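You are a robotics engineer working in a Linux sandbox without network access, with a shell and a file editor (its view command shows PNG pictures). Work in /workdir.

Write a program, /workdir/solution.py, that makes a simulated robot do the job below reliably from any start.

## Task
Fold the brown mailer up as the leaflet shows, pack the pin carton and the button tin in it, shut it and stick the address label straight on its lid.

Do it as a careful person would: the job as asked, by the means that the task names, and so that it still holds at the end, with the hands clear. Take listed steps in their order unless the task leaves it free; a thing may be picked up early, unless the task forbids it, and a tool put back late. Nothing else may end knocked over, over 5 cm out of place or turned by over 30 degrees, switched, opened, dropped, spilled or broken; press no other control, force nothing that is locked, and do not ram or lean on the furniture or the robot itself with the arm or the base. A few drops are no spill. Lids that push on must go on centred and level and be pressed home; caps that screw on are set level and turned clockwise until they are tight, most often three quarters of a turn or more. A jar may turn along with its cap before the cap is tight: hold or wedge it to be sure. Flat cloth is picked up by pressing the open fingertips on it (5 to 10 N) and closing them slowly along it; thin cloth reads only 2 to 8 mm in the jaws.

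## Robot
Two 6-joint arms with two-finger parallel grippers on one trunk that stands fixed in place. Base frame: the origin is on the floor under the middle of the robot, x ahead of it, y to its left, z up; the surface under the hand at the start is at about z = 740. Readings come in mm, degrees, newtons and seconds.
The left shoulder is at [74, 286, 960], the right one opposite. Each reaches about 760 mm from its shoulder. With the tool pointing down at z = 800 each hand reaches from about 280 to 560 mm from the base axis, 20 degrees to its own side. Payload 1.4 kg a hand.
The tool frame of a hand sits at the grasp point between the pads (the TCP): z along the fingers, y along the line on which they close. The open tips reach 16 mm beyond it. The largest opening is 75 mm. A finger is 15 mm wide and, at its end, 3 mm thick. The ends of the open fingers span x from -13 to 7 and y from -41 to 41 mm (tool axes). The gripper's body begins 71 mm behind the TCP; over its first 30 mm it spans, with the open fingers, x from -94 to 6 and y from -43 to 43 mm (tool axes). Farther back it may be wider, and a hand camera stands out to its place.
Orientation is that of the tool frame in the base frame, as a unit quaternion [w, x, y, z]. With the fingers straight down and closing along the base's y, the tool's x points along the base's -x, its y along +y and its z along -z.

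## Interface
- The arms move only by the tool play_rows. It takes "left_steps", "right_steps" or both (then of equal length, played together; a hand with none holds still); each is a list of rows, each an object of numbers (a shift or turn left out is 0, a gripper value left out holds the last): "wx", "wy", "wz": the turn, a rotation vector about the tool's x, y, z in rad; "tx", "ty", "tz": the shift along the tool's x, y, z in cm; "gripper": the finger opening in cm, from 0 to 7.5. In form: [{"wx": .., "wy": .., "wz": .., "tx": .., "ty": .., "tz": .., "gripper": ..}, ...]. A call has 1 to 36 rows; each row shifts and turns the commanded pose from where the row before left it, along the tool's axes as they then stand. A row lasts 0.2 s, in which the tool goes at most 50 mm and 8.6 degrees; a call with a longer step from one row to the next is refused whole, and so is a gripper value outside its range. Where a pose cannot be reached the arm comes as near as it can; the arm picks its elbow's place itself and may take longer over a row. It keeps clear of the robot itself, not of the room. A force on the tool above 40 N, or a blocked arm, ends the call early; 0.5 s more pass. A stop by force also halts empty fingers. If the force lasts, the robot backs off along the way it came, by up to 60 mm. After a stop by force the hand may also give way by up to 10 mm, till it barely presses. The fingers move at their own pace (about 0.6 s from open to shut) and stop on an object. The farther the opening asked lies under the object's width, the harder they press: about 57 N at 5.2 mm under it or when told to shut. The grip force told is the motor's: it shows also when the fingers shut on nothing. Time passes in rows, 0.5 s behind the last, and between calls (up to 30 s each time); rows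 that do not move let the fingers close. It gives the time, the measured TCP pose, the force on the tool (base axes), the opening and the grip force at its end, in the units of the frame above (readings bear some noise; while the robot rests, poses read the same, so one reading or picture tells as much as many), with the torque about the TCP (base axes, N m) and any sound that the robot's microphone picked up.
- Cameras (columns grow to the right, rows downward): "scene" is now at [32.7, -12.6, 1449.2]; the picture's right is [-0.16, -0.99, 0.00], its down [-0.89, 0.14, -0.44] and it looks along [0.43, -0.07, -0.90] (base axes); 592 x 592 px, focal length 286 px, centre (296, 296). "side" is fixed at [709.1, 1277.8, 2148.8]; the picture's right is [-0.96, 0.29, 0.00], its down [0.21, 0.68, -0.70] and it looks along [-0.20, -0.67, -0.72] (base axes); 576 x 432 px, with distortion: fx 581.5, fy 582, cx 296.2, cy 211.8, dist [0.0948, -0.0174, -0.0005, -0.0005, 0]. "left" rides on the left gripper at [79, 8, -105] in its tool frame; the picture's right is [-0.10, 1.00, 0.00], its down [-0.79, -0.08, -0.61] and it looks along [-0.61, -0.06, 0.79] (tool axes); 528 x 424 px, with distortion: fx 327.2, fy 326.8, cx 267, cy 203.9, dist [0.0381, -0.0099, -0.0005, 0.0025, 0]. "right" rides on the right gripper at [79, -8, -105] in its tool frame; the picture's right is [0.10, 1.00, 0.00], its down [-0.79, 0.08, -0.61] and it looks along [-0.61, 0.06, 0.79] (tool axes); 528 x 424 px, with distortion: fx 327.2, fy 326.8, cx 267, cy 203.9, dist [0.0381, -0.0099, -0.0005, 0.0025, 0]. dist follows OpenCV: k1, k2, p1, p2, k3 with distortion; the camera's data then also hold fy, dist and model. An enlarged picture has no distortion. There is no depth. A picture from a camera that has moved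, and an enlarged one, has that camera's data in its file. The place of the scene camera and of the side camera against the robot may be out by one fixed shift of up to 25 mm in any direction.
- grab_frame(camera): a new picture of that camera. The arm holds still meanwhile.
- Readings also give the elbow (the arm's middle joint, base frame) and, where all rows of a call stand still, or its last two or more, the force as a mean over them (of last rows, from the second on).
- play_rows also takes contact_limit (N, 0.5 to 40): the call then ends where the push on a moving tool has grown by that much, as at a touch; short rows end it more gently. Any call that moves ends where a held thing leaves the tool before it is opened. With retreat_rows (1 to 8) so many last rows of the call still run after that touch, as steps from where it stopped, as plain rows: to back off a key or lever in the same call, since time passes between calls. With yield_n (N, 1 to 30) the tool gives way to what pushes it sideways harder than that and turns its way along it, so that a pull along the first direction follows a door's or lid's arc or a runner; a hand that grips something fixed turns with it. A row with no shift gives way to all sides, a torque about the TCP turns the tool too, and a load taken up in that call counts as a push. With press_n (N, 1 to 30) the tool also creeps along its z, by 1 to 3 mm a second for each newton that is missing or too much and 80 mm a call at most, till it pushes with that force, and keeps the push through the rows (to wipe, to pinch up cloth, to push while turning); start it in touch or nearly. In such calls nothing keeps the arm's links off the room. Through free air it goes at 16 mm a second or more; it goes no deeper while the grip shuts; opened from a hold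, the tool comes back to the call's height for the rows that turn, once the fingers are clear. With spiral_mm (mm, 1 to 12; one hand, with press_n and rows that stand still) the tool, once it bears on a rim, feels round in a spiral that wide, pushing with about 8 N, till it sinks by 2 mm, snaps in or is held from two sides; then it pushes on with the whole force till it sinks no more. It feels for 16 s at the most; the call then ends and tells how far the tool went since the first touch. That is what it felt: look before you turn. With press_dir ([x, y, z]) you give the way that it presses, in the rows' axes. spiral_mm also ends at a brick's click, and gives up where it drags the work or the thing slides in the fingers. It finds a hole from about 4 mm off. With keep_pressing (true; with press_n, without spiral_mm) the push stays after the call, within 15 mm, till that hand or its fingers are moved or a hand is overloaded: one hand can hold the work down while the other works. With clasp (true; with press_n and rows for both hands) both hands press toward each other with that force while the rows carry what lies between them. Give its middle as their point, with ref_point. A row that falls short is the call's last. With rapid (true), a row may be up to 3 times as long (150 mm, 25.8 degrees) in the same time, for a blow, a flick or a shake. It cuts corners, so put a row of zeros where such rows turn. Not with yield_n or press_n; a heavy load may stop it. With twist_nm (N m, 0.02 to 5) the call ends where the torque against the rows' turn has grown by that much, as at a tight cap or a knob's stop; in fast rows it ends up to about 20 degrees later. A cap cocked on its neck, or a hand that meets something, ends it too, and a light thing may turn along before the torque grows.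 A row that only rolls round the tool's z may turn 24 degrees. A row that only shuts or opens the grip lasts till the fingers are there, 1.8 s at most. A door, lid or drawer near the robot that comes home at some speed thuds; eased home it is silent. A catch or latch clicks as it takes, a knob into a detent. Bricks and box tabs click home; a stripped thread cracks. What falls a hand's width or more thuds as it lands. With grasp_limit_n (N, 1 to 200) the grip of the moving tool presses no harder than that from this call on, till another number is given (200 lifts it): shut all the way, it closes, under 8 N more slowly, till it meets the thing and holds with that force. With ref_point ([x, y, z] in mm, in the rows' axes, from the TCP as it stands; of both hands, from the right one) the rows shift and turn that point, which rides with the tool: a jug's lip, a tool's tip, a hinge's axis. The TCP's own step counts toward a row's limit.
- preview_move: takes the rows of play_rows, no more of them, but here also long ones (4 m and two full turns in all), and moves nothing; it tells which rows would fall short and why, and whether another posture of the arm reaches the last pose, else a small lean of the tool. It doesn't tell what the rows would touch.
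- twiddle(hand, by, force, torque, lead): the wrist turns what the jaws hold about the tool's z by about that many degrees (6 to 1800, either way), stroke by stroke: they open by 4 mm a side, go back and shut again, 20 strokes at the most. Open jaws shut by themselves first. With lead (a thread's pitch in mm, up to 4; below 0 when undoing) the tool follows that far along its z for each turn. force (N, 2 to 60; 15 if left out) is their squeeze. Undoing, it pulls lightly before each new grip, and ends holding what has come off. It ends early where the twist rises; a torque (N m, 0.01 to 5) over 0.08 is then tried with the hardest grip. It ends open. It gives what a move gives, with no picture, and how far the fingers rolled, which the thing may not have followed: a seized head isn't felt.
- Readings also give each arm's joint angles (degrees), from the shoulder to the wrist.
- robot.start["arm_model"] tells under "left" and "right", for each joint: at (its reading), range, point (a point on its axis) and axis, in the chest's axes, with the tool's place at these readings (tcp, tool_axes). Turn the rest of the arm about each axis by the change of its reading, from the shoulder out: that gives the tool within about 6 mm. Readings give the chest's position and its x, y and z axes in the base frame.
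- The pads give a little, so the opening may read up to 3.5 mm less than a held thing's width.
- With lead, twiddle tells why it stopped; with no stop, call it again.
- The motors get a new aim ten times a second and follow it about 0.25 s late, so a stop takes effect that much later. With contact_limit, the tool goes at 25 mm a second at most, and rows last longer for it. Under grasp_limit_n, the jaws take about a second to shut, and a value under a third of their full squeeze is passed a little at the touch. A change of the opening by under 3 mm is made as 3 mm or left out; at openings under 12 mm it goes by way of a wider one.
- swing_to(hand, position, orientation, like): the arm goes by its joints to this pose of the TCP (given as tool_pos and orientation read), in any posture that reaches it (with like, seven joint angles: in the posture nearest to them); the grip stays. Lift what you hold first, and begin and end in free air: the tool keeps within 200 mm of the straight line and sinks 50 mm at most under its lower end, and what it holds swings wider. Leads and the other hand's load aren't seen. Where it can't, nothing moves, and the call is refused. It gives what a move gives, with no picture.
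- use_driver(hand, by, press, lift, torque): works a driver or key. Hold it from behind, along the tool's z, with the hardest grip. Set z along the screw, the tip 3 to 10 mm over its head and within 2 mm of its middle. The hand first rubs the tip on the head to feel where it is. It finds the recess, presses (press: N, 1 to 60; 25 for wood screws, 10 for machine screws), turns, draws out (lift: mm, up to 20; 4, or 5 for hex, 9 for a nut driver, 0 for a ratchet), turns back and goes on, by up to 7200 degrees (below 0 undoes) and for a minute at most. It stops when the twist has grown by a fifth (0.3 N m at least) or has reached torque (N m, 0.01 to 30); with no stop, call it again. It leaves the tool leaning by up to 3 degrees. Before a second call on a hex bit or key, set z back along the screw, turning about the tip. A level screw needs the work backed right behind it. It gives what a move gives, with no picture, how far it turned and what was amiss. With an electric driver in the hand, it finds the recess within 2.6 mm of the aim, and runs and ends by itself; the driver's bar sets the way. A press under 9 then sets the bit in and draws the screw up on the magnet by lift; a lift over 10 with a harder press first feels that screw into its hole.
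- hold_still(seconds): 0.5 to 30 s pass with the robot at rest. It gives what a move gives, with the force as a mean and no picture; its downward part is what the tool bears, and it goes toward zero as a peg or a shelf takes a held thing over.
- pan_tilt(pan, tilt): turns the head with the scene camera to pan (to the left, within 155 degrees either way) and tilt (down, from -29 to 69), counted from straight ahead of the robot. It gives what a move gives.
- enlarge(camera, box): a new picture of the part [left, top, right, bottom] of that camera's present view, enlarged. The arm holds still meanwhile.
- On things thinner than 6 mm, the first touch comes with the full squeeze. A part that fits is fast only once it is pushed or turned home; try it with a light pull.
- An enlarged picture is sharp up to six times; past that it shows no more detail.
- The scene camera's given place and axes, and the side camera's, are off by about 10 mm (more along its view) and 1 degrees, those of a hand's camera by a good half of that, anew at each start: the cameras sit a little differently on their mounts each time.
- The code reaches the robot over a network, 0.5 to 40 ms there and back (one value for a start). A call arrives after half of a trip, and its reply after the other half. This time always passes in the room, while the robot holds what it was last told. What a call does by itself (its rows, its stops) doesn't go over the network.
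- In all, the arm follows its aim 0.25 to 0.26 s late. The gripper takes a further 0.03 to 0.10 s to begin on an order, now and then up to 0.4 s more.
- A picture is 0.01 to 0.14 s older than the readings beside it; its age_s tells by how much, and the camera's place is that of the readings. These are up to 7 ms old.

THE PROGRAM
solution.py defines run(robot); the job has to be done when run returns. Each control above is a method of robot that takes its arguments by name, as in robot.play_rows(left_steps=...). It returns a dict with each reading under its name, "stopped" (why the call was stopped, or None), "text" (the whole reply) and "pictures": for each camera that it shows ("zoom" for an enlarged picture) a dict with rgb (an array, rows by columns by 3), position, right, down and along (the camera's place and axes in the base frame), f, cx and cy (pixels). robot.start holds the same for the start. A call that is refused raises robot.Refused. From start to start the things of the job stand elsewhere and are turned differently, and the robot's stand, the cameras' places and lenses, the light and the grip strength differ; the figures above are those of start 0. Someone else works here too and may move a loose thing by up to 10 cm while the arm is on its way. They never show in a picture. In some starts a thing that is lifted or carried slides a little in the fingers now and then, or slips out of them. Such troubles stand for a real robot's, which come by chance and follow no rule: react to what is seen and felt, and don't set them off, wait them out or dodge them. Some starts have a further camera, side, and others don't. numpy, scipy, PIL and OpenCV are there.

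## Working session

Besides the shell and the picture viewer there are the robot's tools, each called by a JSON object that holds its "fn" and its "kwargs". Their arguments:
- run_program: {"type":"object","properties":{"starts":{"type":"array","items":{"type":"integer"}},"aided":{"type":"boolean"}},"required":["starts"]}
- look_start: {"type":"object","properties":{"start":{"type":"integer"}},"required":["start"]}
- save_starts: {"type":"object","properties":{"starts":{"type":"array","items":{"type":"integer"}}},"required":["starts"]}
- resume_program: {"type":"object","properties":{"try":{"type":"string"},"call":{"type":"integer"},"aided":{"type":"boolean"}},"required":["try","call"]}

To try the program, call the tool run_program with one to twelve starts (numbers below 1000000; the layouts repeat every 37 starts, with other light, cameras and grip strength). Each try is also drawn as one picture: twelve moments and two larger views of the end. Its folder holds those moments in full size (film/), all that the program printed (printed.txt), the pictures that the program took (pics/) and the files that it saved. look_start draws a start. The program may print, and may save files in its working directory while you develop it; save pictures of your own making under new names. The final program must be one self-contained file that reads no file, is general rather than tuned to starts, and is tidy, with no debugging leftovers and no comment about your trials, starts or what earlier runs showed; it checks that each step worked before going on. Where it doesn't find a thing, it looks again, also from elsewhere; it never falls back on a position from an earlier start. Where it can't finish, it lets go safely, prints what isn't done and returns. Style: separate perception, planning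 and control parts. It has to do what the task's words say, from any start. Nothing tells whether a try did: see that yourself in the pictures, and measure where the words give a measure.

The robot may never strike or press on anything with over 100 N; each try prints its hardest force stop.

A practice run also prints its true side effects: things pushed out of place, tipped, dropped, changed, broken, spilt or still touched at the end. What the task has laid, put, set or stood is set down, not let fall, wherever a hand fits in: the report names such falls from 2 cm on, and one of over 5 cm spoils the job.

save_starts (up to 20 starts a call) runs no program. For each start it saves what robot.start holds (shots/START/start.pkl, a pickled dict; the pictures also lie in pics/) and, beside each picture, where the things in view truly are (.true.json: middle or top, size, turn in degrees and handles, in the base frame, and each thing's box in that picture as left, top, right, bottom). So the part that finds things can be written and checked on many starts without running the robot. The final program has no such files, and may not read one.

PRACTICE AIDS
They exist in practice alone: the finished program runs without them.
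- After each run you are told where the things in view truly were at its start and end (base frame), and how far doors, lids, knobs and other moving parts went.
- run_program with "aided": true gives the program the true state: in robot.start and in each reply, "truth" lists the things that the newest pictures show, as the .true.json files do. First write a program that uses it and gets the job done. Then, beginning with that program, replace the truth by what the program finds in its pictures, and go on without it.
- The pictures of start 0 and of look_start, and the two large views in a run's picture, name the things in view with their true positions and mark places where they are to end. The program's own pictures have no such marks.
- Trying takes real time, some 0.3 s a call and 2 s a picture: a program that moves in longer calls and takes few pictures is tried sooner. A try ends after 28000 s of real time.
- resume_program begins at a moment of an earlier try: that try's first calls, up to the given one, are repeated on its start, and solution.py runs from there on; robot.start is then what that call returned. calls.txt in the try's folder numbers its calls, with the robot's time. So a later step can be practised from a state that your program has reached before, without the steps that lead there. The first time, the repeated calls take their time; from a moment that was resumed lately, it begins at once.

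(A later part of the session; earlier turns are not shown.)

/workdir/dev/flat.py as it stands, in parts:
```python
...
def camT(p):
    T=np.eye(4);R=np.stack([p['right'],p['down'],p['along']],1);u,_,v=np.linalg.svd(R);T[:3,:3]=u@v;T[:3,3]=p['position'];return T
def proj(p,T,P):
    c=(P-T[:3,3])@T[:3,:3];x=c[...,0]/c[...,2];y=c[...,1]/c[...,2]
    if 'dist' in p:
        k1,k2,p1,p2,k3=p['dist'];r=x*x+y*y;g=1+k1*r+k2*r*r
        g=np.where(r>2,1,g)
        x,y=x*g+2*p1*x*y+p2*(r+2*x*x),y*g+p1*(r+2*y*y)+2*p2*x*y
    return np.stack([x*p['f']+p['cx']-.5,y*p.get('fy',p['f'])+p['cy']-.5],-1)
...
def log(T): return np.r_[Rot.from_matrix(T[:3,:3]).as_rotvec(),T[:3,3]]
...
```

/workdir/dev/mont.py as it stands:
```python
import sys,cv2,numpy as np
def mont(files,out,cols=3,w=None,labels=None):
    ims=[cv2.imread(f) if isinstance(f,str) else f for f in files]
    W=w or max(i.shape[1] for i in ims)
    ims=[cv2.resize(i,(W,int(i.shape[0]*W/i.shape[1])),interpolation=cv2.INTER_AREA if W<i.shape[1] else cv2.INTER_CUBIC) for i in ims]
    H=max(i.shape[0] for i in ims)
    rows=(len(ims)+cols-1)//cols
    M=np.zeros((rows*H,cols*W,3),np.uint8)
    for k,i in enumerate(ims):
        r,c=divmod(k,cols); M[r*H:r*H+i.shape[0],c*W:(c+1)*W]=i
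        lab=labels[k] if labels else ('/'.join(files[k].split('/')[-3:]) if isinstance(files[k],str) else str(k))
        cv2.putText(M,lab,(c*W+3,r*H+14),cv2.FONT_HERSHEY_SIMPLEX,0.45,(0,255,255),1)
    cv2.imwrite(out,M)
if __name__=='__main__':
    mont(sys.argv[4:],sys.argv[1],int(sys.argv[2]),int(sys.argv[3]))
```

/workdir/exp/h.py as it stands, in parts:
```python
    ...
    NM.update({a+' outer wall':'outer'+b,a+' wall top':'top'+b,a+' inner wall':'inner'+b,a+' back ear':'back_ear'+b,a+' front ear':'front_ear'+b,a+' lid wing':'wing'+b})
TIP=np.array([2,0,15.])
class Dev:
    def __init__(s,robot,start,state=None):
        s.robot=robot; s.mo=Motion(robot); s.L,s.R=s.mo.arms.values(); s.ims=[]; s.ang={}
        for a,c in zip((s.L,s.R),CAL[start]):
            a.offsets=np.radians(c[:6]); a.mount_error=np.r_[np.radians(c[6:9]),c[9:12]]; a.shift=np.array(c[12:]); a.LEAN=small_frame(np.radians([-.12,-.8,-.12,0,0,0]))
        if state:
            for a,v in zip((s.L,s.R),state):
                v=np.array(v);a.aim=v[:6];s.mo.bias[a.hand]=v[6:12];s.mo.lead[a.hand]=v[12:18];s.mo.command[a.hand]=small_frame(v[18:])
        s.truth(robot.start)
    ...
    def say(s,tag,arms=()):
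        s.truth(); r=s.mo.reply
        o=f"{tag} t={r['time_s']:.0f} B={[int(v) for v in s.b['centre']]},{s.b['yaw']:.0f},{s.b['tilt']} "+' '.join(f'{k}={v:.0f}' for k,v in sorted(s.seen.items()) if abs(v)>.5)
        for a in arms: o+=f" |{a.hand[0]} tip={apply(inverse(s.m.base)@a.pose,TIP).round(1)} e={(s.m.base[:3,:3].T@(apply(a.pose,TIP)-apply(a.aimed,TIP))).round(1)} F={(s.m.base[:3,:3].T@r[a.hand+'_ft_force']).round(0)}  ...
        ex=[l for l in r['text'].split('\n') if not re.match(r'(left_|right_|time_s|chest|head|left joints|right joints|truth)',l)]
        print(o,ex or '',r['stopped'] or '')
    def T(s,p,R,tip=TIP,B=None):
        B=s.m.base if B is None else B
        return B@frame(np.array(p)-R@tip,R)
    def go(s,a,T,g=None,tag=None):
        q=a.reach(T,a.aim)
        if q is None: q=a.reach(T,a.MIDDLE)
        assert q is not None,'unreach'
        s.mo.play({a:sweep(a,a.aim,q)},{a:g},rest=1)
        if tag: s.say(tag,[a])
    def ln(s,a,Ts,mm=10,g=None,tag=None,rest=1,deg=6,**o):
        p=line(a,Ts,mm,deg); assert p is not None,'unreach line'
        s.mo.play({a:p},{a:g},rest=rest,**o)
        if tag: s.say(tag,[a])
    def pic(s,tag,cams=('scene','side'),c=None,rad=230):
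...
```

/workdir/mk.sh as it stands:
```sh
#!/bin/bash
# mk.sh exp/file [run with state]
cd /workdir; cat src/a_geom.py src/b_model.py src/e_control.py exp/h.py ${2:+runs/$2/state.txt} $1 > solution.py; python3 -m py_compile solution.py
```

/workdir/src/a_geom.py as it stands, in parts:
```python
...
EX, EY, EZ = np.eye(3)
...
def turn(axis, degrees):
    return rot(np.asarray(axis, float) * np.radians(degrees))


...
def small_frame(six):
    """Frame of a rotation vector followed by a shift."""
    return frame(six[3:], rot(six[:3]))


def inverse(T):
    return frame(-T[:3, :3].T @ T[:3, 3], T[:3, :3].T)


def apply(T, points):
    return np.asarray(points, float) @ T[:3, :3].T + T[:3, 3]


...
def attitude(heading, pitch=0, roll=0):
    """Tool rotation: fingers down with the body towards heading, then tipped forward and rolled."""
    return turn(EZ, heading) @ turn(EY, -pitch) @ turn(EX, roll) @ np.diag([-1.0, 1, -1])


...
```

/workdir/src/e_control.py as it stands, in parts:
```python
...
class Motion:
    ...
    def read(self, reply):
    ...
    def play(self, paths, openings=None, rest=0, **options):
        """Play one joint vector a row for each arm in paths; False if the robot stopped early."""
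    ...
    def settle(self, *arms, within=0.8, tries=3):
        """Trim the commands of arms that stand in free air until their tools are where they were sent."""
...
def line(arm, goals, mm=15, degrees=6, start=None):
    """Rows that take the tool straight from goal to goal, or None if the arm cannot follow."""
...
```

```bash
cd /workdir; cat > /tmp/a.py <<'E'
import sys;sys.path[:0]=['dev','src']
from flat import *
from a_geom import *
from mont import mont
P=pickle.load(open('runs/008_start28/log.pkl','rb'));ims=[]
for k,(p,TL,TR,Tr,me) in enumerate(P[:2]):
    C=TL@inverse(Tr)@camT(p)@small_frame(me)
    S=5
    a,z=np.meshgrid(np.arange(-120,30,1/S) if k==0 else np.arange(-75,75,1/S),np.arange(-100,25,1/S))
    Q=np.stack([a,0*a,z],-1) if k==0 else np.stack([-20+0*a,a,z],-1)
    uv=proj(p,C,apply(TR,Q)).astype('f4');im=cv2.remap(p['rgb'][...,::-1],uv[...,0],uv[...,1],1);im=(255*(im/255.)**.6).astype('u1')
    for v in range(-120,80,10):
        u=int((v-a[0,0])*S);cv2.line(im,(u,0),(u,999),(0,200,200),1);cv2.putText(im,str(v),(u,25),0,.4,(0,0,255))
        u=int((v-z[0,0])*S);cv2.line(im,(0,u),(999,u),(0,200,200),1);cv2.putText(im,str(v),(0,u),0,.4,(0,0,255))
    ims.append(im)
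mont(ims,'/tmp/m.png',2)
E
python3 /tmp/a.py
```

```text
(no output)
```

View /tmp/m.png

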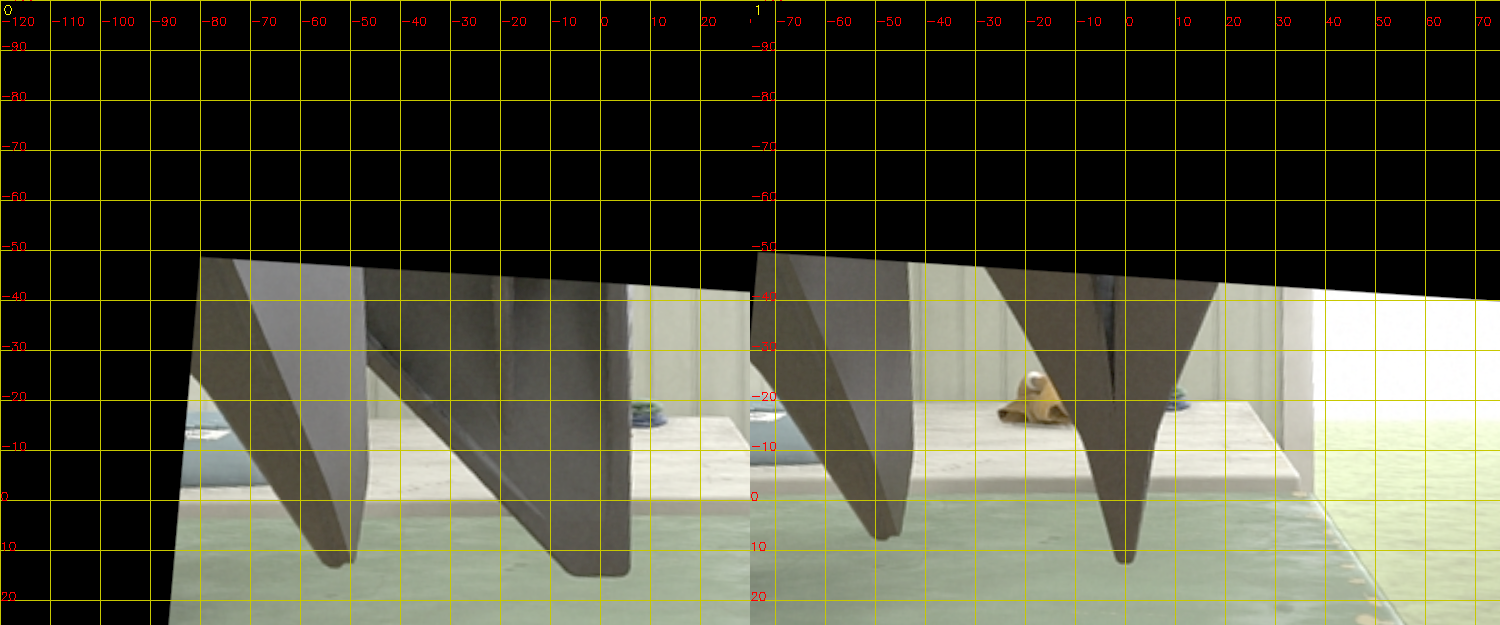

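```bash
cd /workdir; python3 - <<'E'
s=open('exp/h.py').read()
s=s.replace("TIP=np.array([2,0,15.])","TIP=np.array([6.5,0,16.])")
s=s.replace("def T(s,p,R,tip=TIP,B=None):","def T(s,p,R,tip=TIP,B=None):\n        s.tip=tip")
s=s.replace("a.pose,TIP)","a.pose,s.tip)").replace("a.aimed,TIP)","a.aimed,s.tip)")
s=s.replace("s.ims=[];","s.ims=[]; s.tip=TIP;")
open('exp/h.py','w').write(s)
E
cat > exp/e3.py <<'E'
START=28
def main(d,L,R):
    RL=attitude(30,10)
    d.go(L,d.T([-20,0,80],RL),0); d.go(R,d.T([240,0,100],attitude(100,20)),0)
    d.ln(L,[d.T([-20,0,12],RL)]); d.mo.settle(L); d.ln(L,[d.T([-20,0,-7],RL)],3,tag='hold')
    B=d.m.base
    for ex,y,roll,pitch,w,push in ((215.3,0,20,30,50,10),(140.3,78,10,30,50,10),(131.4,176,20,30,50,16)):
        RR=turn(EY,roll)@attitude(90,pitch); tip=np.array([6.5,-w/2,16])
        T=lambda x,z:d.T([ex+x,y,z],RR,tip,B)
        d.go(R,T(12,40),w); d.ln(R,[T(12,6)]); d.mo.settle(R)
        d.ln(R,[T(8,-3)],3,tag='down'); d.ln(R,[T(-push,-3)],4,tag='push')
        for z in (2,8,16): d.ln(R,[T(-push-z*.2,z)],3,tag=f'z{z}')
        d.pic('lift',('right',))
        d.ln(R,[T(10,16)],6,tag='off'); d.ln(R,[T(20,60)],20,tag='away')
E
./mk.sh exp/e3.py
```

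```text
(no output)
```

{"fn": "run_program", "kwargs": {"starts": [28], "aided": true}}

```text
start 28: the program ran to its end; ended at 58 s after 44 calls; force stops 1, the hardest at 41 N; side effects: pc box is still touched; picture: runs/009_start28/film.png
truly, at the start (base frame, mm): brown mailer middle [403.0, -1.0, 741.0], turned -98.0 degrees; pin carton middle [676.0, 223.0, 748.0], turned -140.0 degrees; brown mailer inside top [406.0, -2.0, 743.0], turned -98.0 degrees; button tin middle [388.0, 336.0, 748.0], turned 18.0 degrees; address label middle [608.0, -337.0, 815.0], turned -78.0 degrees; brown mailer right front ear middle [307.0, -103.0, 741.0], turned to -0.0 degrees (shut 90.0, open 0.0); brown mailer left front ear middle [337.0, 122.0, 741.0], turned to -0.0 degrees (shut 90.0, open 0.0); brown mailer right outer wall middle [386.0, -123.0, 741.0], turned to -0.0 degrees (shut 90.0, open 0.0); brown mailer left wall top middle [423.0, 152.0, 741.0], turned to 0.0 degrees (shut 90.0, open 0.0); brown mailer left inner wall middle [427.0, 184.0, 741.0], turned to 0.0 degrees (shut 90.0, open 0.0); brown mailer left outer wall middle [419.0, 120.0, 741.0], turned to -0.0 degrees (shut 90.0, open 0.0); brown mailer right wall top middle [382.0, -155.0, 741.0], turned to 0.0 degrees (shut 90.0, open 0.0); brown mailer front wall middle [321.0, 10.0, 741.0], turned to -0.0 degrees (shut 90.0, open 0.0); brown mailer right inner wall middle [378.0, -186.0, 741.0], turned to 0.0 degrees (shut 90.0, open 0.0); brown mailer right back ear middle [468.0, -125.0, 741.0], turned to 0.0 degrees (shut 90.0, open 0.0); brown mailer left back ear middle [498.0, 101.0, 741.0], turned to 0.0 degrees (shut 90.0, open 0.0)
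truly, at the end (base frame, mm): brown mailer middle [403.0, 3.0, 742.0], turned -94.0 degrees; pin carton middle [676.0, 223.0, 748.0], turned -140.0 degrees; brown mailer inside top [407.0, 2.0, 743.0], turned -94.0 degrees; button tin middle [388.0, 336.0, 748.0], turned 18.0 degrees; address label middle [608.0, -337.0, 815.0], turned -78.0 degrees; brown mailer back wall middle [486.0, -3.0, 742.0], turned to -0.0 degrees (shut 90.0, open 0.0); brown mailer front wall middle [320.0, 8.0, 742.0], turned to 0.0 degrees (shut 90.0, open 0.0); brown mailer right lid wing middle [560.0, -112.0, 742.0], turned to 0.0 degrees (shut 90.0, open 0.0); brown mailer left outer wall middle [411.0, 125.0, 742.0], turned to 0.0 degrees (shut 90.0, open 0.0); brown mailer right back ear middle [476.0, -116.0, 742.0], turned to 0.0 degrees (shut 90.0, open 0.0); brown mailer left back ear middle [492.0, 110.0, 742.0], turned to 0.0 degrees (shut 90.0, open 0.0); brown mailer left front ear middle [329.0, 122.0, 742.0], turned to 0.0 degrees (shut 90.0, open 0.0); brown mailer right outer wall middle [394.0, -120.0, 742.0], turned to 0.0 degrees (shut 90.0, open 0.0); brown mailer left wall top middle [413.0, 157.0, 742.0], turned to -0.0 degrees (shut 90.0, open 0.0); brown mailer right front ear middle [313.0, -105.0, 742.0], turned to 0.0 degrees (shut 90.0, open 0.0); brown mailer lid middle [567.0, -9.0, 741.0], turned to 0.0 degrees (shut 90.0, open 0.0)
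truly, parts that move: brown mailer right front ear turns from 90 (shut) to 0 (open) degrees: -0 at the start, -0 to -0 on the way, 0 at the end; brown mailer left front ear turns from 90 (shut) to 0 (open) degrees: -0 at the start, -0 to -0 on the way, 0 at the end; brown mailer right outer wall turns from 90 (shut) to 0 (open) degrees: -0 at the start, -0 to -0 on the way, 0 at the end; brown mailer left wall top turns from 90 (shut) to 0 (open) degrees: 0 at the start, 0 to 0 on the way, -0 at the end; brown mailer left inner wall turns from 90 (shut) to 0 (open) degrees: 0 at the start, 0 to 0 on the way, 0 at the end; brown mailer left outer wall turns from 90 (shut) to 0 (open) degrees: -0 at the start, -0 to -0 on the way, 0 at the end; brown mailer right wall top turns from 90 (shut) to 0 (open) degrees: 0 at the start, 0 to 0 on the way, -0 at the end; brown mailer front wall turns from 90 (shut) to 0 (open) degrees: -0 at the start, -0 to -0 on the way, 0 at the end
 1, the hardest at 41 N'] 
z16 t=23 B=[403, -1, 741],-98,0  |r tip=[204.2   0.4  14.4] e=[ 2.1  0.5 -1.6] F=[-0. -0. -4.] w=49.5 ['stops so far: 1, the hardest at 41 N'] 
off t=25 B=[403, -1, 741],-98,0  |r tip=[225.   -1.8  13.5] e=[-0.3 -1.7 -2.5] F=[-1.  2. -4.] w=49.5 ['stops so far: 1, the hardest at 41 N'] 
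away t=26 B=[403, -1, 741],-98,0  |r tip=[234.6  -1.8  57.3] e=[-0.7 -1.8 -2.7] F=[-2.  1. -4.] w=49.5 ['stops so far: 1, the hardest at 41 N'] 
down t=33 B=[403, -1, 741],-98,0  |r tip=[149.6  76.5  -1.6] e=[ 1.3 -1.4  1.5] F=[ 2. -4.  7.] w=49.5 ['stops so far: 1, the hardest at 41 N'] 
push t=35 B=[403, -1, 741],-98,0  |r tip=[147.1  75.8  -2.2] e=[16.8 -2.1  0.8] F=[ 8. -7. 13.] w=49.8 ['stops so far: 1, the hardest at 41 N'] 
z2 t=36 B=[403, -1, 741],-98,0  |r tip=[140.7  75.   -0.9] e=[10.8 -3.  -2.9] F=[-1.  3. -2.] w=49.8 ['stops so far: 1, the hardest at 41 N'] 
z8 t=37 B=[403, -1, 741],-98,0 back_earR=4 |r tip=[138.7  75.    3.3] e=[10.  -2.9 -4.6] F=[ 2. -0. -4.] w=49.8 ['stops so far: 1, the hardest at 41 N'] 
z16 t=39 B=[403, -1, 741],-97,0  |r tip=[133.2  73.3  12.1] e=[ 4.8 -2.4 -3.9] F=[ 0.  2. -3.] w=49.5 ['stops so far: 1, the hardest at 41 N'] 
off t=40 B=[403, -1, 741],-97,0  |r tip=[151.4  71.6  13.7] e=[-0.2 -3.7 -2.3] F=[-3.  4. -2.] w=49.5 ['stops so far: 1, the hardest at 41 N'] 
away t=42 B=[403, -1, 741],-97,0  |r tip=[161.   74.3  57.6] e=[-0.7 -0.9 -2.4] F=[ 0.  1. -2.] w=49.5 ['stops so far: 1, the hardest at 41 N'] 
down t=49 B=[403, -1, 742],-97,0  |r tip=[142.8 173.4   0. ] e=[ 0.4 -0.1  3.1] F=[ 1. -3.  2.] w=49.5 ['stops so far: 1, the hardest at 41 N'] 
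push t=51 B=[403, 3, 742],-94,0  |r tip=[132.4 169.8   0.4] e=[1.  2.  3.5] F=[ 2. -5.  3.] w=49.5 ['stops so far: 1, the hardest at 41 N'] 
z2 t=52 B=[403, 3, 742],-94,0  |r tip=[132.2 170.3   3.6] e=[1.2 2.5 1.6] F=[ 1.  0. -2.] w=49.5 ['stops so far: 1, the hardest at 41 N'] 
z8 t=53 B=[403, 3, 742],-94,0  |r tip=[131.1 169.1   8. ] e=[ 1.3  1.2 -0. ] F=[-0.  3. -3.] w=49.5 ['stops so far: 1, the hardest at 41 N'] 
z16 t=55 B=[403, 3, 742],-94,0  |r tip=[128.4 167.2  15. ] e=[ 0.2 -0.8 -1. ] F=[-0. -0. -3.] w=49.5 ['stops so far: 1, the hardest at 41 N'] 
off t=56 B=[403, 3, 742],-94,0  |r tip=[157.4 165.2  15.4] e=[ 0.1 -0.8 -0.6] F=[-2.  6. -3.] w=49.5 ['stops so far: 1, the hardest at 41 N'] 
away t=58 B=[403, 3, 742],-94,0  |r tip=[166.7 164.5  59.4] e=[-0.6 -0.8 -0.6] F=[-0. -0. -4.] w=49.5 ['stops so far: 1, the hardest at 41 N'] 
real 89.33650279045105
```

```bash
cd /workdir; head -5 runs/009_start28/printed.txt | cut -c1-420; sed -i 's/|right joints|truth)/|right joints|truth|stops so far)/' exp/h.py
cat > exp/e5.py <<'E'
START=28
def main(d,L,R):
    RL=attitude(20,25)
    d.go(L,d.T([-65,25,80],RL),50); d.go(R,d.T([100,-130,100],attitude(180,20)),0)
    d.ln(L,[d.T([-65,25,12],RL)]); d.mo.settle(L); d.ln(L,[d.T([-65,25,-8],RL)],3,tag='hold')
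    B=d.m.base
    def T(a,r,h,roll):
        a=np.radians(a); return d.T([50,-54-r*np.cos(a)-h*np.sin(a),r*np.sin(a)-h*np.cos(a)],turn(EX,roll)@attitude(180,15),B=B)
    d.go(R,T(0,85,-30,55)); d.ln(R,[T(0,80,10,55),T(0,48,10,55)],tag='under')
    for a in (3,8,15,25): d.ln(R,[T(a,48,3,55)],4,tag=f'a{a}')
    d.ln(R,[T(0,48,10,55)],4,tag='rel')
    d.ln(R,[T(25,45,3,55),T(45,42,4,45)],4,tag='a45')
    d.ln(R,[T(25,45,3,55),T(10,48,3,55)],4,tag='rel')
    d.ln(R,[T(45,42,4,45),T(70,42,4,40),T(90,42,4,30)],4,tag='a90'); d.pic('90')
    d.ln(R,[T(70,42,4,40),T(45,42,4,45),T(20,45,3,55)],4,tag='rel')
    d.mo.play({R:[]},rest=25); d.say('wait')
    d.ln(R,[T(45,42,4,45),T(70,42,4,40),T(90,42,4,30),T(120,45,4,25)],4,tag='a120'); d.pic('120')
    d.ln(R,[T(90,42,4,30),T(70,42,4,40),T(35,42,4,45)],4,tag='rel')
    d.ln(R,[T(70,42,4,40),T(90,42,4,30),T(120,45,4,25),T(150,45,3,20)],4,tag='a150'); d.pic('150')
    d.ln(R,[T(120,45,4,25),T(90,42,4,30),T(70,42,4,40),T(45,42,4,45)],4,tag='rel')
    d.mo.play({R:[]},rest=25); d.say('wait')
    d.mo.play({R:[]},rest=75); d.say('wait',[L])
E
./mk.sh exp/e5.py
```

```text
hold t=12 B=[403, -1, 741],-98,0  |l tip=[-18.4   0.6  -0.2] e=[1.6 0.6 6.9] F=[ 2.  2. 12.] w=0.0  
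down t=17 B=[403, -1, 741],-98,0  |r tip=[225.2  -0.7  -1.5] e=[ 1.9 -0.7  1.5] F=[  8. -10.  24.] w=49.5  
push t=18 B=[403, -1, 741],-98,0  |r tip=[225.3  -0.9  -1.5] e=[0.3 0.1 0. ] F=[ 2. -4. 15.] w=49.5 ['stops so far: 1, the hardest at 41 N', 'stopped in row 3 (right hand): the force on the tool passed its limit at 41 N (the readings are from after the stop); the commanded pose is now the measured one'] stopped in row 3 (right hand): the force on the tool passed its limit at 41 N (the readings are from after the stop
z2 t=20 B=[403, -1, 741],-98,0  |r tip=[222.8  -0.8  -1.4] e=[17.9 -0.8 -3.4] F=[ 11. -10.  18.] w=50.2 ['stops so far: 1, the hardest at 41 N'] 
z8 t=22 B=[403, -1, 741],-98,0  |r tip=[208.   -0.8   6.6] e=[ 4.3 -0.7 -1.4] F=[ 0. -0. -4.] w=49.5 ['stops so far: 1, the hardest at 41 N'] 
```

{"fn": "run_program", "kwargs": {"starts": [28], "aided": true}}

```text
start 28: the program ran to its end; ended at 76 s after 32 calls; force stops 0; side effects: pc box is still touched; picture: runs/010_start28/film.png
truly, at the start (base frame, mm): brown mailer middle [403.0, -1.0, 741.0], turned -98.0 degrees; pin carton middle [676.0, 223.0, 748.0], turned -140.0 degrees; brown mailer inside top [406.0, -2.0, 743.0], turned -98.0 degrees; button tin middle [388.0, 336.0, 748.0], turned 18.0 degrees; address label middle [608.0, -337.0, 815.0], turned -78.0 degrees; brown mailer right front ear middle [307.0, -103.0, 741.0], turned to -0.0 degrees (shut 90.0, open 0.0); brown mailer left front ear middle [337.0, 122.0, 741.0], turned to -0.0 degrees (shut 90.0, open 0.0); brown mailer right outer wall middle [386.0, -123.0, 741.0], turned to -0.0 degrees (shut 90.0, open 0.0); brown mailer left wall top middle [423.0, 152.0, 741.0], turned to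 0.0 degrees (shut 90.0, open 0.0); brown mailer left inner wall middle [427.0, 184.0, 741.0], turned to 0.0 degrees (shut 90.0, open 0.0); brown mailer left outer wall middle [419.0, 120.0, 741.0], turned to -0.0 degrees (shut 90.0, open 0.0); brown mailer right wall top middle [382.0, -155.0, 741.0], turned to 0.0 degrees (shut 90.0, open 0.0); brown mailer front wall middle [321.0, 10.0, 741.0], turned to -0.0 degrees (shut 90.0, open 0.0); brown mailer right inner wall middle [378.0, -186.0, 741.0], turned to 0.0 degrees (shut 90.0, open 0.0); brown mailer right back ear middle [468.0, -125.0, 741.0], turned to 0.0 degrees (shut 90.0, open 0.0); brown mailer left back ear middle [498.0, 101.0, 741.0], turned to 0.0 degrees (shut 90.0, open 0.0)
truly, at the end (base frame, mm): brown mailer middle [403.0, -2.0, 741.0], turned -98.0 degrees; pin carton middle [676.0, 223.0, 748.0], turned -140.0 degrees; brown mailer inside top [407.0, -2.0, 743.0], turned -98.0 degrees; button tin middle [388.0, 336.0, 748.0], turned 18.0 degrees; address label middle [608.0, -337.0, 815.0], turned -78.0 degrees; brown mailer front wall middle [321.0, 9.0, 742.0], turned to 0.0 degrees (shut 90.0, open 0.0); brown mailer left outer wall middle [419.0, 120.0, 741.0], turned to 0.0 degrees (shut 90.0, open 0.0); brown mailer left back ear middle [499.0, 100.0, 741.0], turned to 0.0 degrees (shut 90.0, open 0.0); brown mailer right front ear middle [307.0, -104.0, 742.0], turned to -0.0 degrees (shut 90.0, open 0.0); brown mailer back wall middle [485.0, -13.0, 741.0], turned to 0.0 degrees (shut 90.0, open 0.0); brown mailer left wall top middle [423.0, 152.0, 742.0], turned to -0.0 degrees (shut 90.0, open 0.0); brown mailer left front ear middle [337.0, 122.0, 741.0], turned to 0.0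 degrees (shut 90.0, open 0.0); brown mailer left inner wall middle [428.0, 183.0, 742.0], turned to -0.0 degrees (shut 90.0, open 0.0); brown mailer right outer wall middle [387.0, -123.0, 741.0], turned to -0.0 degrees (shut 90.0, open 0.0); brown mailer left lid wing middle [580.0, 79.0, 741.0], turned to 0.0 degrees (shut 90.0, open 0.0); brown mailer right wall top middle [382.0, -155.0, 742.0], turned to -0.0 degrees (shut 90.0, open 0.0)
truly, parts that move: brown mailer right front ear turns from 90 (shut) to 0 (open) degrees: -0 at the start, -0 to -0 on the way, -0 at the end; brown mailer left front ear turns from 90 (shut) to 0 (open) degrees: -0 at the start, -0 to -0 on the way, 0 at the end; brown mailer right outer wall turns from 90 (shut) to 0 (open) degrees: -0 at the start, -0 to -0 on the way, -0 at the end; brown mailer left wall top turns from 90 (shut) to 0 (open) degrees: 0 at the start, 0 to 0 on the way, -0 at the end; brown mailer left inner wall turns from 90 (shut) to 0 (open) degrees: 0 at the start, 0 to 0 on the way, -0 at the end; brown mailer left outer wall turns from 90 (shut) to 0 (open) degrees: -0 at the start, -0 to -0 on the way, 0 at the end; brown mailer right wall top turns from 90 (shut) to 0 (open) degrees: 0 at the start, 0 to 0 on the way, -0 at the end; brown mailer front wall turns from 90 (shut) to 0 (open) degrees: -0 at the start, -0 to -0 on the way, 0 at the end
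bot's body; short by 4.0 mm and 2.0 degrees)"] 
a8 t=16 B=[403, -1, 741],-98,0  |r tip=[  59.1 -122.7   30.3] e=[-0.2  0.1  0.3] F=[1. 1. 3.] w=0.0 ["right hand out of reach, approached as far as the arm can: row 1 (row 1: the arm would meet the robot's body; short by 4.0 mm and 2.0 degrees)"] 
a15 t=17 B=[403, -1, 741],-98,0  |r tip=[  59.1 -122.7   30.3] e=[-0.2  0.1  0.3] F=[1. 0. 2.] w=0.0 ["right hand out of reach, approached as far as the arm can: row 1 (row 1: the arm would meet the robot's body; short by 5.0 mm and 2.0 degrees)"] 
a25 t=18 B=[403, -1, 741],-98,0  |r tip=[  59.1 -122.7   30.3] e=[-0.2  0.1  0.3] F=[2. 0. 2.] w=0.0 ["right hand out of reach, approached as far as the arm can: row 1 (row 1: the arm would meet the robot's body; short by 5.0 mm and 3.0 degrees)"] 
rel t=19 B=[403, -1, 741],-98,0  |r tip=[  59.1 -122.7   30.3] e=[-0.2  0.1  0.3] F=[ 1. -0.  3.] w=0.0 ["right hand out of reach, approached as far as the arm can: row 1 (row 1: the arm would meet the robot's body; short by 4.0 mm and 2.0 degrees)"] 
a45 t=19 B=[403, -1, 741],-98,0  |r tip=[  59.1 -122.7   30.3] e=[-0.2  0.1  0.3] F=[2. 1. 2.] w=0.0 ["right hand out of reach, approached as far as the arm can: row 1 (row 1: the arm would meet the robot's body; short by 4.0 mm and 2.0 degrees)"] 
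rel t=20 B=[403, -1, 741],-98,0  |r tip=[  59.1 -122.7   30.3] e=[-0.2  0.1  0.3] F=[0. 0. 2.] w=0.0 ["right hand out of reach, approached as far as the arm can: row 1 (row 1: the arm would meet the robot's body; short by 4.0 mm and 2.0 degrees)"] 
a90 t=25 B=[403, -1, 741],-98,0  |r tip=[ 51.6 -57.2  44. ] e=[1.6 0.9 2. ] F=[-0. -0. -3.] w=0.0  
rel t=28 B=[403, -1, 741],-98,0  |r tip=[ 51.1 -88.6  23.2] e=[-0.1  0.4  0.3] F=[2. 0. 3.] w=0.0 ["right hand out of reach, approached as far as the arm can: row 13 (row 13: the arm would meet the robot's body; short by 4.0 mm and 2.0 degrees)"] 
wait t=34 B=[403, -1, 741],-98,0   
a120 t=38 B=[403, -1, 741],-98,0  |r tip=[ 49.2 -33.1  42.1] e=[-0.8  1.9  1.1] F=[ 3. -2.  0.] w=0.0  
rel t=43 B=[403, -2, 741],-98,0  |r tip=[ 47.4 -88.2  22.3] e=[-1.6  2.6  1.5] F=[-1.  0.  2.] w=0.0  
a150 t=48 B=[403, -2, 741],-98,0  |r tip=[ 49.8 -15.   27. ] e=[0.8 1.6 1.9] F=[ 3. -2.  2.] w=0.0  
rel t=54 B=[403, -2, 741],-98,0  |r tip=[ 49.2 -85.3  27.6] e=[0.2 1.3 0.7] F=[ 1. -0.  4.] w=0.0  
wait t=60 B=[403, -2, 741],-98,0   
wait t=76 B=[403, -2, 741],-98,0  |l tip=[-65.1  23.7  -0.9] e=[ 0.9 -1.2  7.2] F=[-4. -3. 17.] w=50.2  
real 97.75268006324768
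```

```bash
cd /workdir; cat > exp/e5.py <<'E'
START=9
def main(d,L,R):
    RL=attitude(20,25)
    d.go(L,d.T([-65,25,80],RL),50); d.go(R,d.T([100,-130,100],attitude(160,20)),50)
    d.ln(L,[d.T([-65,25,12],RL)]); d.mo.settle(L); d.ln(L,[d.T([-65,25,-8],RL)],3,tag='hold')
    B=d.m.base
    w=50
    def T(a,r,h,roll):
        a=np.radians(a); return d.T([60,-54-r*np.cos(a)-h*np.sin(a),r*np.sin(a)-h*np.cos(a)],turn(EX,roll)@attitude(180,15),np.array([6.5,-w/2,16]),B=B)
    d.go(R,T(0,75,-30,35)); d.ln(R,[T(0,75,14,35)],5,tag='under'); d.pic('u'); d.ln(R,[T(0,40,14,35)],5,tag='in')
    for a in (3,8,15,25,40): d.ln(R,[T(a,40,14-a*.3,35)],4,tag=f'a{a}')
    d.pic('40')
    if d.m['front']<10: return
    d.ln(R,[T(20,55,3,35),T(5,70,3,35)],4,tag='rel')
    w=0
    d.ln(R,[T(15,70,3,35)],6,g=0);d.ln(R,[T(5,55,0,33)],6)
    d.ln(R,[T(20,42,4,35),T(45,42,4,35),T(70,42,4,35),T(90,42,4,30)],4,tag='a90'); d.pic('90')
    d.ln(R,[T(70,42,4,35),T(45,42,4,35),T(20,45,3,35)],4,tag='rel')
    d.mo.play({R:[]},rest=25); d.say('wait')
    d.ln(R,[T(45,42,4,35),T(70,42,4,35),T(90,42,4,30),T(120,45,4,25)],4,tag='a120'); d.pic('120')
    d.ln(R,[T(90,42,4,30),T(70,42,4,35),T(35,42,4,35)],4,tag='rel')
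    d.ln(R,[T(70,42,4,35),T(90,42,4,30),T(120,45,4,25),T(150,45,3,20)],4,tag='a150'); d.pic('150',['side'])
    d.ln(R,[T(120,45,4,25),T(90,42,4,30),T(70,42,4,35),T(45,42,4,35)],4,tag='rel')
    d.mo.play({R:[]},rest=25); d.say('wait')
    d.mo.play({R:[]},rest=75); d.say('wait',[L])
E
./mk.sh exp/e5.py; python3 dev/mont.py /tmp/m.png 3 500 shots/{9,13,34}/pics/000_left.png
```

```text
(no output)
```

View /tmp/m.png

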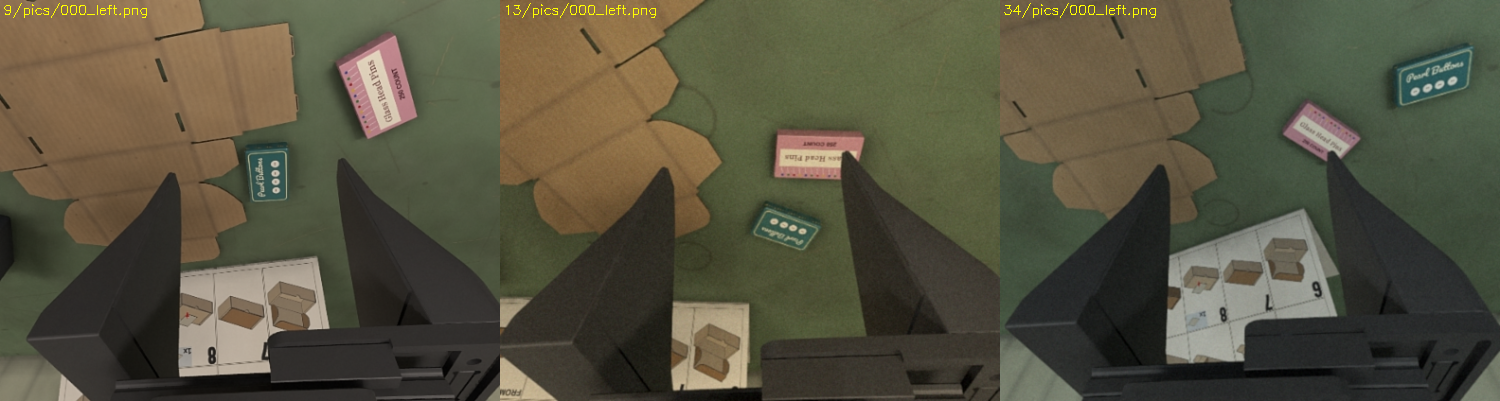

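```bash
cd /workdir; sed -i 's/START=9/START=28/' exp/e5.py; ./mk.sh exp/e5.py
```

```text
(no output)
```

{"fn": "run_program", "kwargs": {"starts": [28], "aided": true}}

```text
start 28: the program ran to its end; ended at 22 s after 18 calls; force stops 0; side effects: pc box is still touched; picture: runs/011_start28/film.png
truly, at the start (base frame, mm): brown mailer middle [403.0, -1.0, 741.0], turned -98.0 degrees; pin carton middle [676.0, 223.0, 748.0], turned -140.0 degrees; brown mailer inside top [406.0, -2.0, 743.0], turned -98.0 degrees; button tin middle [388.0, 336.0, 748.0], turned 18.0 degrees; address label middle [608.0, -337.0, 815.0], turned -78.0 degrees; brown mailer right front ear middle [307.0, -103.0, 741.0], turned to -0.0 degrees (shut 90.0, open 0.0); brown mailer left front ear middle [337.0, 122.0, 741.0], turned to -0.0 degrees (shut 90.0, open 0.0); brown mailer right outer wall middle [386.0, -123.0, 741.0], turned to -0.0 degrees (shut 90.0, open 0.0); brown mailer left wall top middle [423.0, 152.0, 741.0], turned to 0.0 degrees (shut 90.0, open 0.0); brown mailer left inner wall middle [427.0, 184.0, 741.0], turned to 0.0 degrees (shut 90.0, open 0.0); brown mailer left outer wall middle [419.0, 120.0, 741.0], turned to -0.0 degrees (shut 90.0, open 0.0); brown mailer right wall top middle [382.0, -155.0, 741.0], turned to 0.0 degrees (shut 90.0, open 0.0); brown mailer front wall middle [321.0, 10.0, 741.0], turned to -0.0 degrees (shut 90.0, open 0.0); brown mailer right inner wall middle [378.0, -186.0, 741.0], turned to 0.0 degrees (shut 90.0, open 0.0); brown mailer right back ear middle [468.0, -125.0, 741.0], turned to 0.0 degrees (shut 90.0, open 0.0); brown mailer left back ear middle [498.0, 101.0, 741.0],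 turned to 0.0 degrees (shut 90.0, open 0.0)
truly, at the end (base frame, mm): brown mailer middle [403.0, -1.0, 741.0], turned -98.0 degrees; pin carton middle [676.0, 223.0, 748.0], turned -140.0 degrees; brown mailer inside top [407.0, -2.0, 743.0], turned -98.0 degrees; button tin middle [388.0, 336.0, 748.0], turned 18.0 degrees; address label middle [608.0, -337.0, 815.0], turned -78.0 degrees; brown mailer left outer wall middle [419.0, 120.0, 741.0], turned to 0.0 degrees (shut 90.0, open 0.0); brown mailer right front ear middle [307.0, -103.0, 742.0], turned to -0.0 degrees (shut 90.0, open 0.0); brown mailer front wall middle [321.0, 10.0, 742.0], turned to 0.0 degrees (shut 90.0, open 0.0); brown mailer left back ear middle [498.0, 101.0, 741.0], turned to 0.0 degrees (shut 90.0, open 0.0); brown mailer back wall middle [485.0, -12.0, 741.0], turned to 0.0 degrees (shut 90.0, open 0.0); brown mailer left wall top middle [423.0, 152.0, 742.0], turned to -0.0 degrees (shut 90.0, open 0.0); brown mailer left front ear middle [337.0, 122.0, 741.0], turned to 0.0 degrees (shut 90.0, open 0.0); brown mailer left inner wall middle [427.0, 184.0, 742.0], turned to -0.0 degrees (shut 90.0, open 0.0); brown mailer right outer wall middle [386.0, -123.0, 741.0], turned to -0.0 degrees (shut 90.0, open 0.0); brown mailer left lid wing middle [580.0, 79.0, 741.0], turned to 0.0 degrees (shut 90.0, open 0.0); brown mailer right wall top middle [382.0, -155.0, 742.0], turned to -0.0 degrees (shut 90.0, open 0.0)
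truly, parts that move: brown mailer right front ear turns from 90 (shut) to 0 (open) degrees: -0 at the start, -0 to -0 on the way, -0 at the end; brown mailer left front ear turns from 90 (shut) to 0 (open) degrees: -0 at the start, -0 to -0 on the way, 0 at the end; brown mailer right outer wall turns from 90 (shut) to 0 (open) degrees: -0 at the start, -0 to -0 on the way, -0 at the end; brown mailer left wall top turns from 90 (shut) to 0 (open) degrees: 0 at the start, 0 to 0 on the way, -0 at the end; brown mailer left inner wall turns from 90 (shut) to 0 (open) degrees: 0 at the start, 0 to 0 on the way, -0 at the end; brown mailer left outer wall turns from 90 (shut) to 0 (open) degrees: -0 at the start, -0 to -0 on the way, 0 at the end; brown mailer right wall top turns from 90 (shut) to 0 (open) degrees: 0 at the start, 0 to 0 on the way, -0 at the end; brown mailer front wall turns from 90 (shut) to 0 (open) degrees: -0 at the start, -0 to -0 on the way, 0 at the end
hold t=12 B=[403, -1, 741],-98,0  |l tip=[-65.2  22.8  -0.8] e=[-0.2 -2.2  7.2] F=[-4. -5. 20.] w=50.2  
under t=15 B=[403, -1, 741],-98,0  |r tip=[  67.5 -120.2   31.3] e=[-0.1  0.2  0.2] F=[0. 1. 3.] w=50.2 ["right hand out of reach, approached as far as the arm can: row 2 (row 2: the arm would meet the robot's body; short by 3.0 mm and 1.0 degrees)"] 
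in t=16 B=[403, -1, 741],-98,0  |r tip=[  64.8 -110.2   17.4] e=[-0.6 -0.6  0.2] F=[ 2. -2.  3.] w=50.2 ["right hand out of reach, approached as far as the arm can: row 5 (row 5: the arm would meet the robot's body; short by 5.0 mm and 1.0 degrees)"] 
a3 t=17 B=[403, -1, 741],-98,0  |r tip=[  64.6 -109.9   17.6] e=[-0.6 -0.6  0.2] F=[ 2. -0.  3.] w=50.2 ["right hand out of reach, approached as far as the arm can: row 1 (row 1: the arm would meet the robot's body; short by 4.0 mm and 1.0 degrees)"] 
a8 t=18 B=[403, -1, 741],-98,0  |r tip=[  64.6 -109.9   17.6] e=[-0.6 -0.6  0.2] F=[ 2. -0.  3.] w=50.2 ["right hand out of reach, approached as far as the arm can: row 1 (row 1: the arm would meet the robot's body; short by 5.0 mm and 1.0 degrees)"] 
a15 t=18 B=[403, -1, 741],-98,0  |r tip=[  64.6 -109.9   17.6] e=[-0.6 -0.6  0.2] F=[ 2. -0.  2.] w=50.2 ["right hand out of reach, approached as far as the arm can: row 1 (row 1: the arm would meet the robot's body; short by 5.0 mm and 1.0 degrees)"] 
a25 t=20 B=[403, -1, 741],-98,0  |r tip=[ 59.3 -92.3  11.3] e=[-0.7  0.7  0.3] F=[ 3. -0.  2.] w=50.2  
a40 t=22 B=[403, -1, 741],-98,0  |r tip=[ 60.9 -85.   26.1] e=[0.9 0.9 1.9] F=[ 0.  0. -3.] w=50.2  
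real 23.590816497802734
```

```bash
cd /workdir; sed -i "s/print(o,ex or '',r\['stopped'\] or '')/print(o,str(ex)[-130:] if ex else '')/" exp/h.py; cat > exp/e5.py <<'E'
START=28
def main(d,L,R):
    RL=attitude(20,25)
    d.go(L,d.T([-50,25,80],RL),50); d.go(R,d.T([100,-130,100],attitude(160,20)),0)
    d.ln(L,[d.T([-50,25,12],RL)]); d.mo.settle(L); d.ln(L,[d.T([-50,25,-8],RL)],3,tag='hold')
    B=d.m.base
    def T(a,r,h,roll=15):
        a=np.radians(a); return d.T([55,-54-r*np.cos(a)-h*np.sin(a),r*np.sin(a)-h*np.cos(a)],turn(EX,roll)@attitude(180,25),B=B)
    for push in (6,12,20):
        d.go(R,T(0,75,-30)); d.ln(R,[T(0,68,10)],5); d.ln(R,[T(0,62-push,10)],5,tag='in')
        for z in (-5,0,6,14): d.ln(R,[T(0,62-push-max(z,0)*.4,-z)],3,tag=f'z{z}')
        if d.m['front']>10: break
    else: return
    d.ln(R,[T(0,66,-14)],4,tag='rel'); d.ln(R,[T(0,66,10)],4)
    d.ln(R,[T(0,62-push,10),T(0,56-push,-14),T(45,40,4)],3,tag='a45')
    d.ln(R,[T(70,42,4),T(90,42,4)],4,tag='a90'); d.pic('90')
    d.ln(R,[T(70,42,4),T(45,48,4),T(20,62,3)],4,tag='rel')
    d.mo.play({R:[]},rest=25); d.say('wait')
    d.ln(R,[T(20,42,4),T(45,42,4),T(70,42,4),T(90,42,4),T(120,45,4)],4,tag='a120'); d.pic('120')
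    d.ln(R,[T(90,42,4),T(70,42,4),T(35,60,4)],4,tag='rel')
    d.ln(R,[T(35,42,4),T(70,42,4),T(90,42,4),T(120,45,4),T(150,45,3)],4,tag='a150'); d.pic('150',['side'])
    d.ln(R,[T(120,45,4),T(90,42,4),T(70,42,4),T(45,60,4)],4,tag='rel')
    d.mo.play({R:[]},rest=25); d.say('wait')
    d.mo.play({R:[]},rest=75); d.say('wait',[L])
E
./mk.sh exp/e5.py
```

```text
(no output)
```

{"fn": "run_program", "kwargs": {"starts": [28], "aided": true}}

```text
start 28: the program ran to its end; ended at 40 s after 25 calls; force stops 0; side effects: pc box is still touched; picture: runs/012_start28/film.png
truly, at the start (base frame, mm): brown mailer middle [403.0, -1.0, 741.0], turned -98.0 degrees; pin carton middle [676.0, 223.0, 748.0], turned -140.0 degrees; brown mailer inside top [406.0, -2.0, 743.0], turned -98.0 degrees; button tin middle [388.0, 336.0, 748.0], turned 18.0 degrees; address label middle [608.0, -337.0, 815.0], turned -78.0 degrees; brown mailer right front ear middle [307.0, -103.0, 741.0], turned to -0.0 degrees (shut 90.0, open 0.0); brown mailer left front ear middle [337.0, 122.0, 741.0], turned to -0.0 degrees (shut 90.0, open 0.0); brown mailer right outer wall middle [386.0, -123.0, 741.0], turned to -0.0 degrees (shut 90.0, open 0.0); brown mailer left wall top middle [423.0, 152.0, 741.0], turned to 0.0 degrees (shut 90.0, open 0.0); brown mailer left inner wall middle [427.0, 184.0, 741.0], turned to 0.0 degrees (shut 90.0, open 0.0); brown mailer left outer wall middle [419.0, 120.0, 741.0], turned to -0.0 degrees (shut 90.0, open 0.0); brown mailer right wall top middle [382.0, -155.0, 741.0], turned to 0.0 degrees (shut 90.0, open 0.0); brown mailer front wall middle [321.0, 10.0, 741.0], turned to -0.0 degrees (shut 90.0, open 0.0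); brown mailer right inner wall middle [378.0, -186.0, 741.0], turned to 0.0 degrees (shut 90.0, open 0.0); brown mailer right back ear middle [468.0, -125.0, 741.0], turned to 0.0 degrees (shut 90.0, open 0.0); brown mailer left back ear middle [498.0, 101.0, 741.0], turned to 0.0 degrees (shut 90.0, open 0.0)
truly, at the end (base frame, mm): brown mailer middle [408.0, -5.0, 741.0], turned -95.0 degrees; pin carton middle [676.0, 223.0, 748.0], turned -140.0 degrees; brown mailer inside top [412.0, -5.0, 743.0], turned -95.0 degrees; button tin middle [388.0, 336.0, 748.0], turned 18.0 degrees; address label middle [608.0, -337.0, 815.0], turned -78.0 degrees; brown mailer front wall middle [325.0, 2.0, 742.0], turned to 0.8 degrees (shut 90.0, open 0.0); brown mailer right front ear middle [317.0, -111.0, 742.0], turned to 0.0 degrees (shut 90.0, open 0.0); brown mailer left outer wall middle [418.0, 117.0, 742.0], turned to 0.0 degrees (shut 90.0, open 0.0); brown mailer back wall middle [490.0, -12.0, 742.0], turned to 0.0 degrees (shut 90.0, open 0.0); brown mailer left back ear middle [498.0, 102.0, 742.0], turned to 0.0 degrees (shut 90.0, open 0.0); brown mailer left wall top middle [421.0, 150.0, 742.0], turned to -0.0 degrees (shut 90.0, open 0.0); brown mailer left front ear middle [336.0, 115.0, 742.0], turned to 0.0 degrees (shut 90.0, open 0.0); brown mailer right outer wall middle [397.0, -127.0, 742.0], turned to 0.0 degrees (shut 90.0, open 0.0); brown mailer left inner wall middle [423.0, 181.0, 742.0], turned to -0.0 degrees (shut 90.0, open 0.0); brown mailer lid middle [571.0, -19.0, 742.0], turned to 0.0 degrees (shut 90.0, open 0.0); brown mailer left lid wing middle [581.0, 84.0, 742.0], turned to 0.0 degrees (shut 90.0, open 0.0)
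truly, parts that move: brown mailer right front ear turns from 90 (shut) to 0 (open) degrees: -0 at the start, -0 to -0 on the way, 0 at the end; brown mailer left front ear turns from 90 (shut) to 0 (open) degrees: -0 at the start, -0 to -0 on the way, 0 at the end; brown mailer right outer wall turns from 90 (shut) to 0 (open) degrees: -0 at the start, -0 to -0 on the way, 0 at the end; brown mailer left wall top turns from 90 (shut) to 0 (open) degrees: 0 at the start, 0 to 0 on the way, -0 at the end; brown mailer left inner wall turns from 90 (shut) to 0 (open) degrees: 0 at the start, 0 to 0 on the way, -0 at the end; brown mailer left outer wall turns from 90 (shut) to 0 (open) degrees: -0 at the start, -0 to -0 on the way, 0 at the end; brown mailer right wall top turns from 90 (shut) to 0 (open) degrees: 0 at the start, 0 to 0 on the way, 0 at the end; brown mailer front wall turns from 90 (shut) to 0 (open) degrees: -0 at the start, -0 to 6.2 on the way, 0.8 at the end
hold t=10 B=[403, -1, 741],-98,0  |l tip=[-50.3  24.3  -0.8] e=[-0.3 -0.7  7.2] F=[-5. -5. 17.] w=50.2 
in t=16 B=[403, -1, 741],-98,0  |r tip=[  56.5 -112.3  -10. ] e=[ 1.5 -2.3  0. ] F=[ 3. -3.  2.] w=0.0 
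z-5 t=17 B=[403, -1, 741],-98,0 front=2 |r tip=[  56.3 -112.8   -6.4] e=[ 1.3 -2.7 -1.4] F=[-1.  1. -4.] w=0.0 
z0 t=18 B=[403, -1, 741],-98,0 front=2 |r tip=[  56.  -112.8   -0.8] e=[ 0.9 -2.8 -0.8] F=[-0. -0. -4.] w=0.0 
z6 t=19 B=[403, -1, 741],-98,0 front=1 |r tip=[  54.2 -110.6    5.2] e=[-0.8 -3.  -0.8] F=[ 0. -0. -3.] w=0.0 
z14 t=20 B=[403, -1, 741],-98,0 front=1 |r tip=[  54.6 -106.9   12.9] e=[-0.4 -2.5 -1.1] F=[ 0. -1. -4.] w=0.0 
in t=25 B=[403, -1, 741],-98,0  |r tip=[  57.8 -111.7  -10.9] e=[ 2.8 -7.7 -0.9] F=[ 3. -4.  5.] w=0.0 
z-5 t=26 B=[403, -1, 741],-98,0 front=3 |r tip=[  57.6 -112.    -7.5] e=[ 2.6 -8.  -2.5] F=[-0. -2. -4.] w=0.0 
z0 t=28 B=[403, -2, 741],-97,0 front=4 |r tip=[  55.5 -112.1   -2.9] e=[ 3.3 -7.  -2.9] F=[ 0. -2. -5.] w=0.0 
z6 t=29 B=[404, -2, 741],-97,0 front=5 |r tip=[  56.5 -112.3    1.6] e=[ 4.1 -8.6 -4.4] F=[-0. -2. -6.] w=0.0 
z14 t=30 B=[404, -2, 741],-97,0 front=1 |r tip=[  51.3 -104.4   13.2] e=[-1.1 -4.  -0.8] F=[-0. -1. -3.] w=0.0 
in t=36 B=[404, -2, 741],-97,0  |r tip=[  54.4 -111.1  -13. ] e=[  2.  -13.1  -3. ] F=[ 3. -8.  6.] w=0.0 
z-5 t=37 B=[405, -3, 741],-97,0 front=3 |r tip=[  53.9 -112.    -9.4] e=[  2.3 -12.8  -4.4] F=[-1. -1. -5.] w=0.0 
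z0 t=38 B=[405, -3, 741],-96,0 front=5 |r tip=[  52.8 -112.    -3.3] e=[  2.9 -11.9  -3.3] F=[-0. -2. -6.] w=0.0 
z6 t=39 B=[406, -4, 741],-96,0 front=6 |r tip=[  52.7 -111.8    0.7] e=[  3.6 -13.1  -5.3] F=[-0. -1. -6.] w=0.0 
z14 t=40 B=[408, -5, 741],-95,0 front=1 |r tip=[  47.  -103.7   12.3] e=[ 0.3 -5.2 -1.7] F=[-1. -1. -4.] w=0.0 
real 50.32352113723755
```

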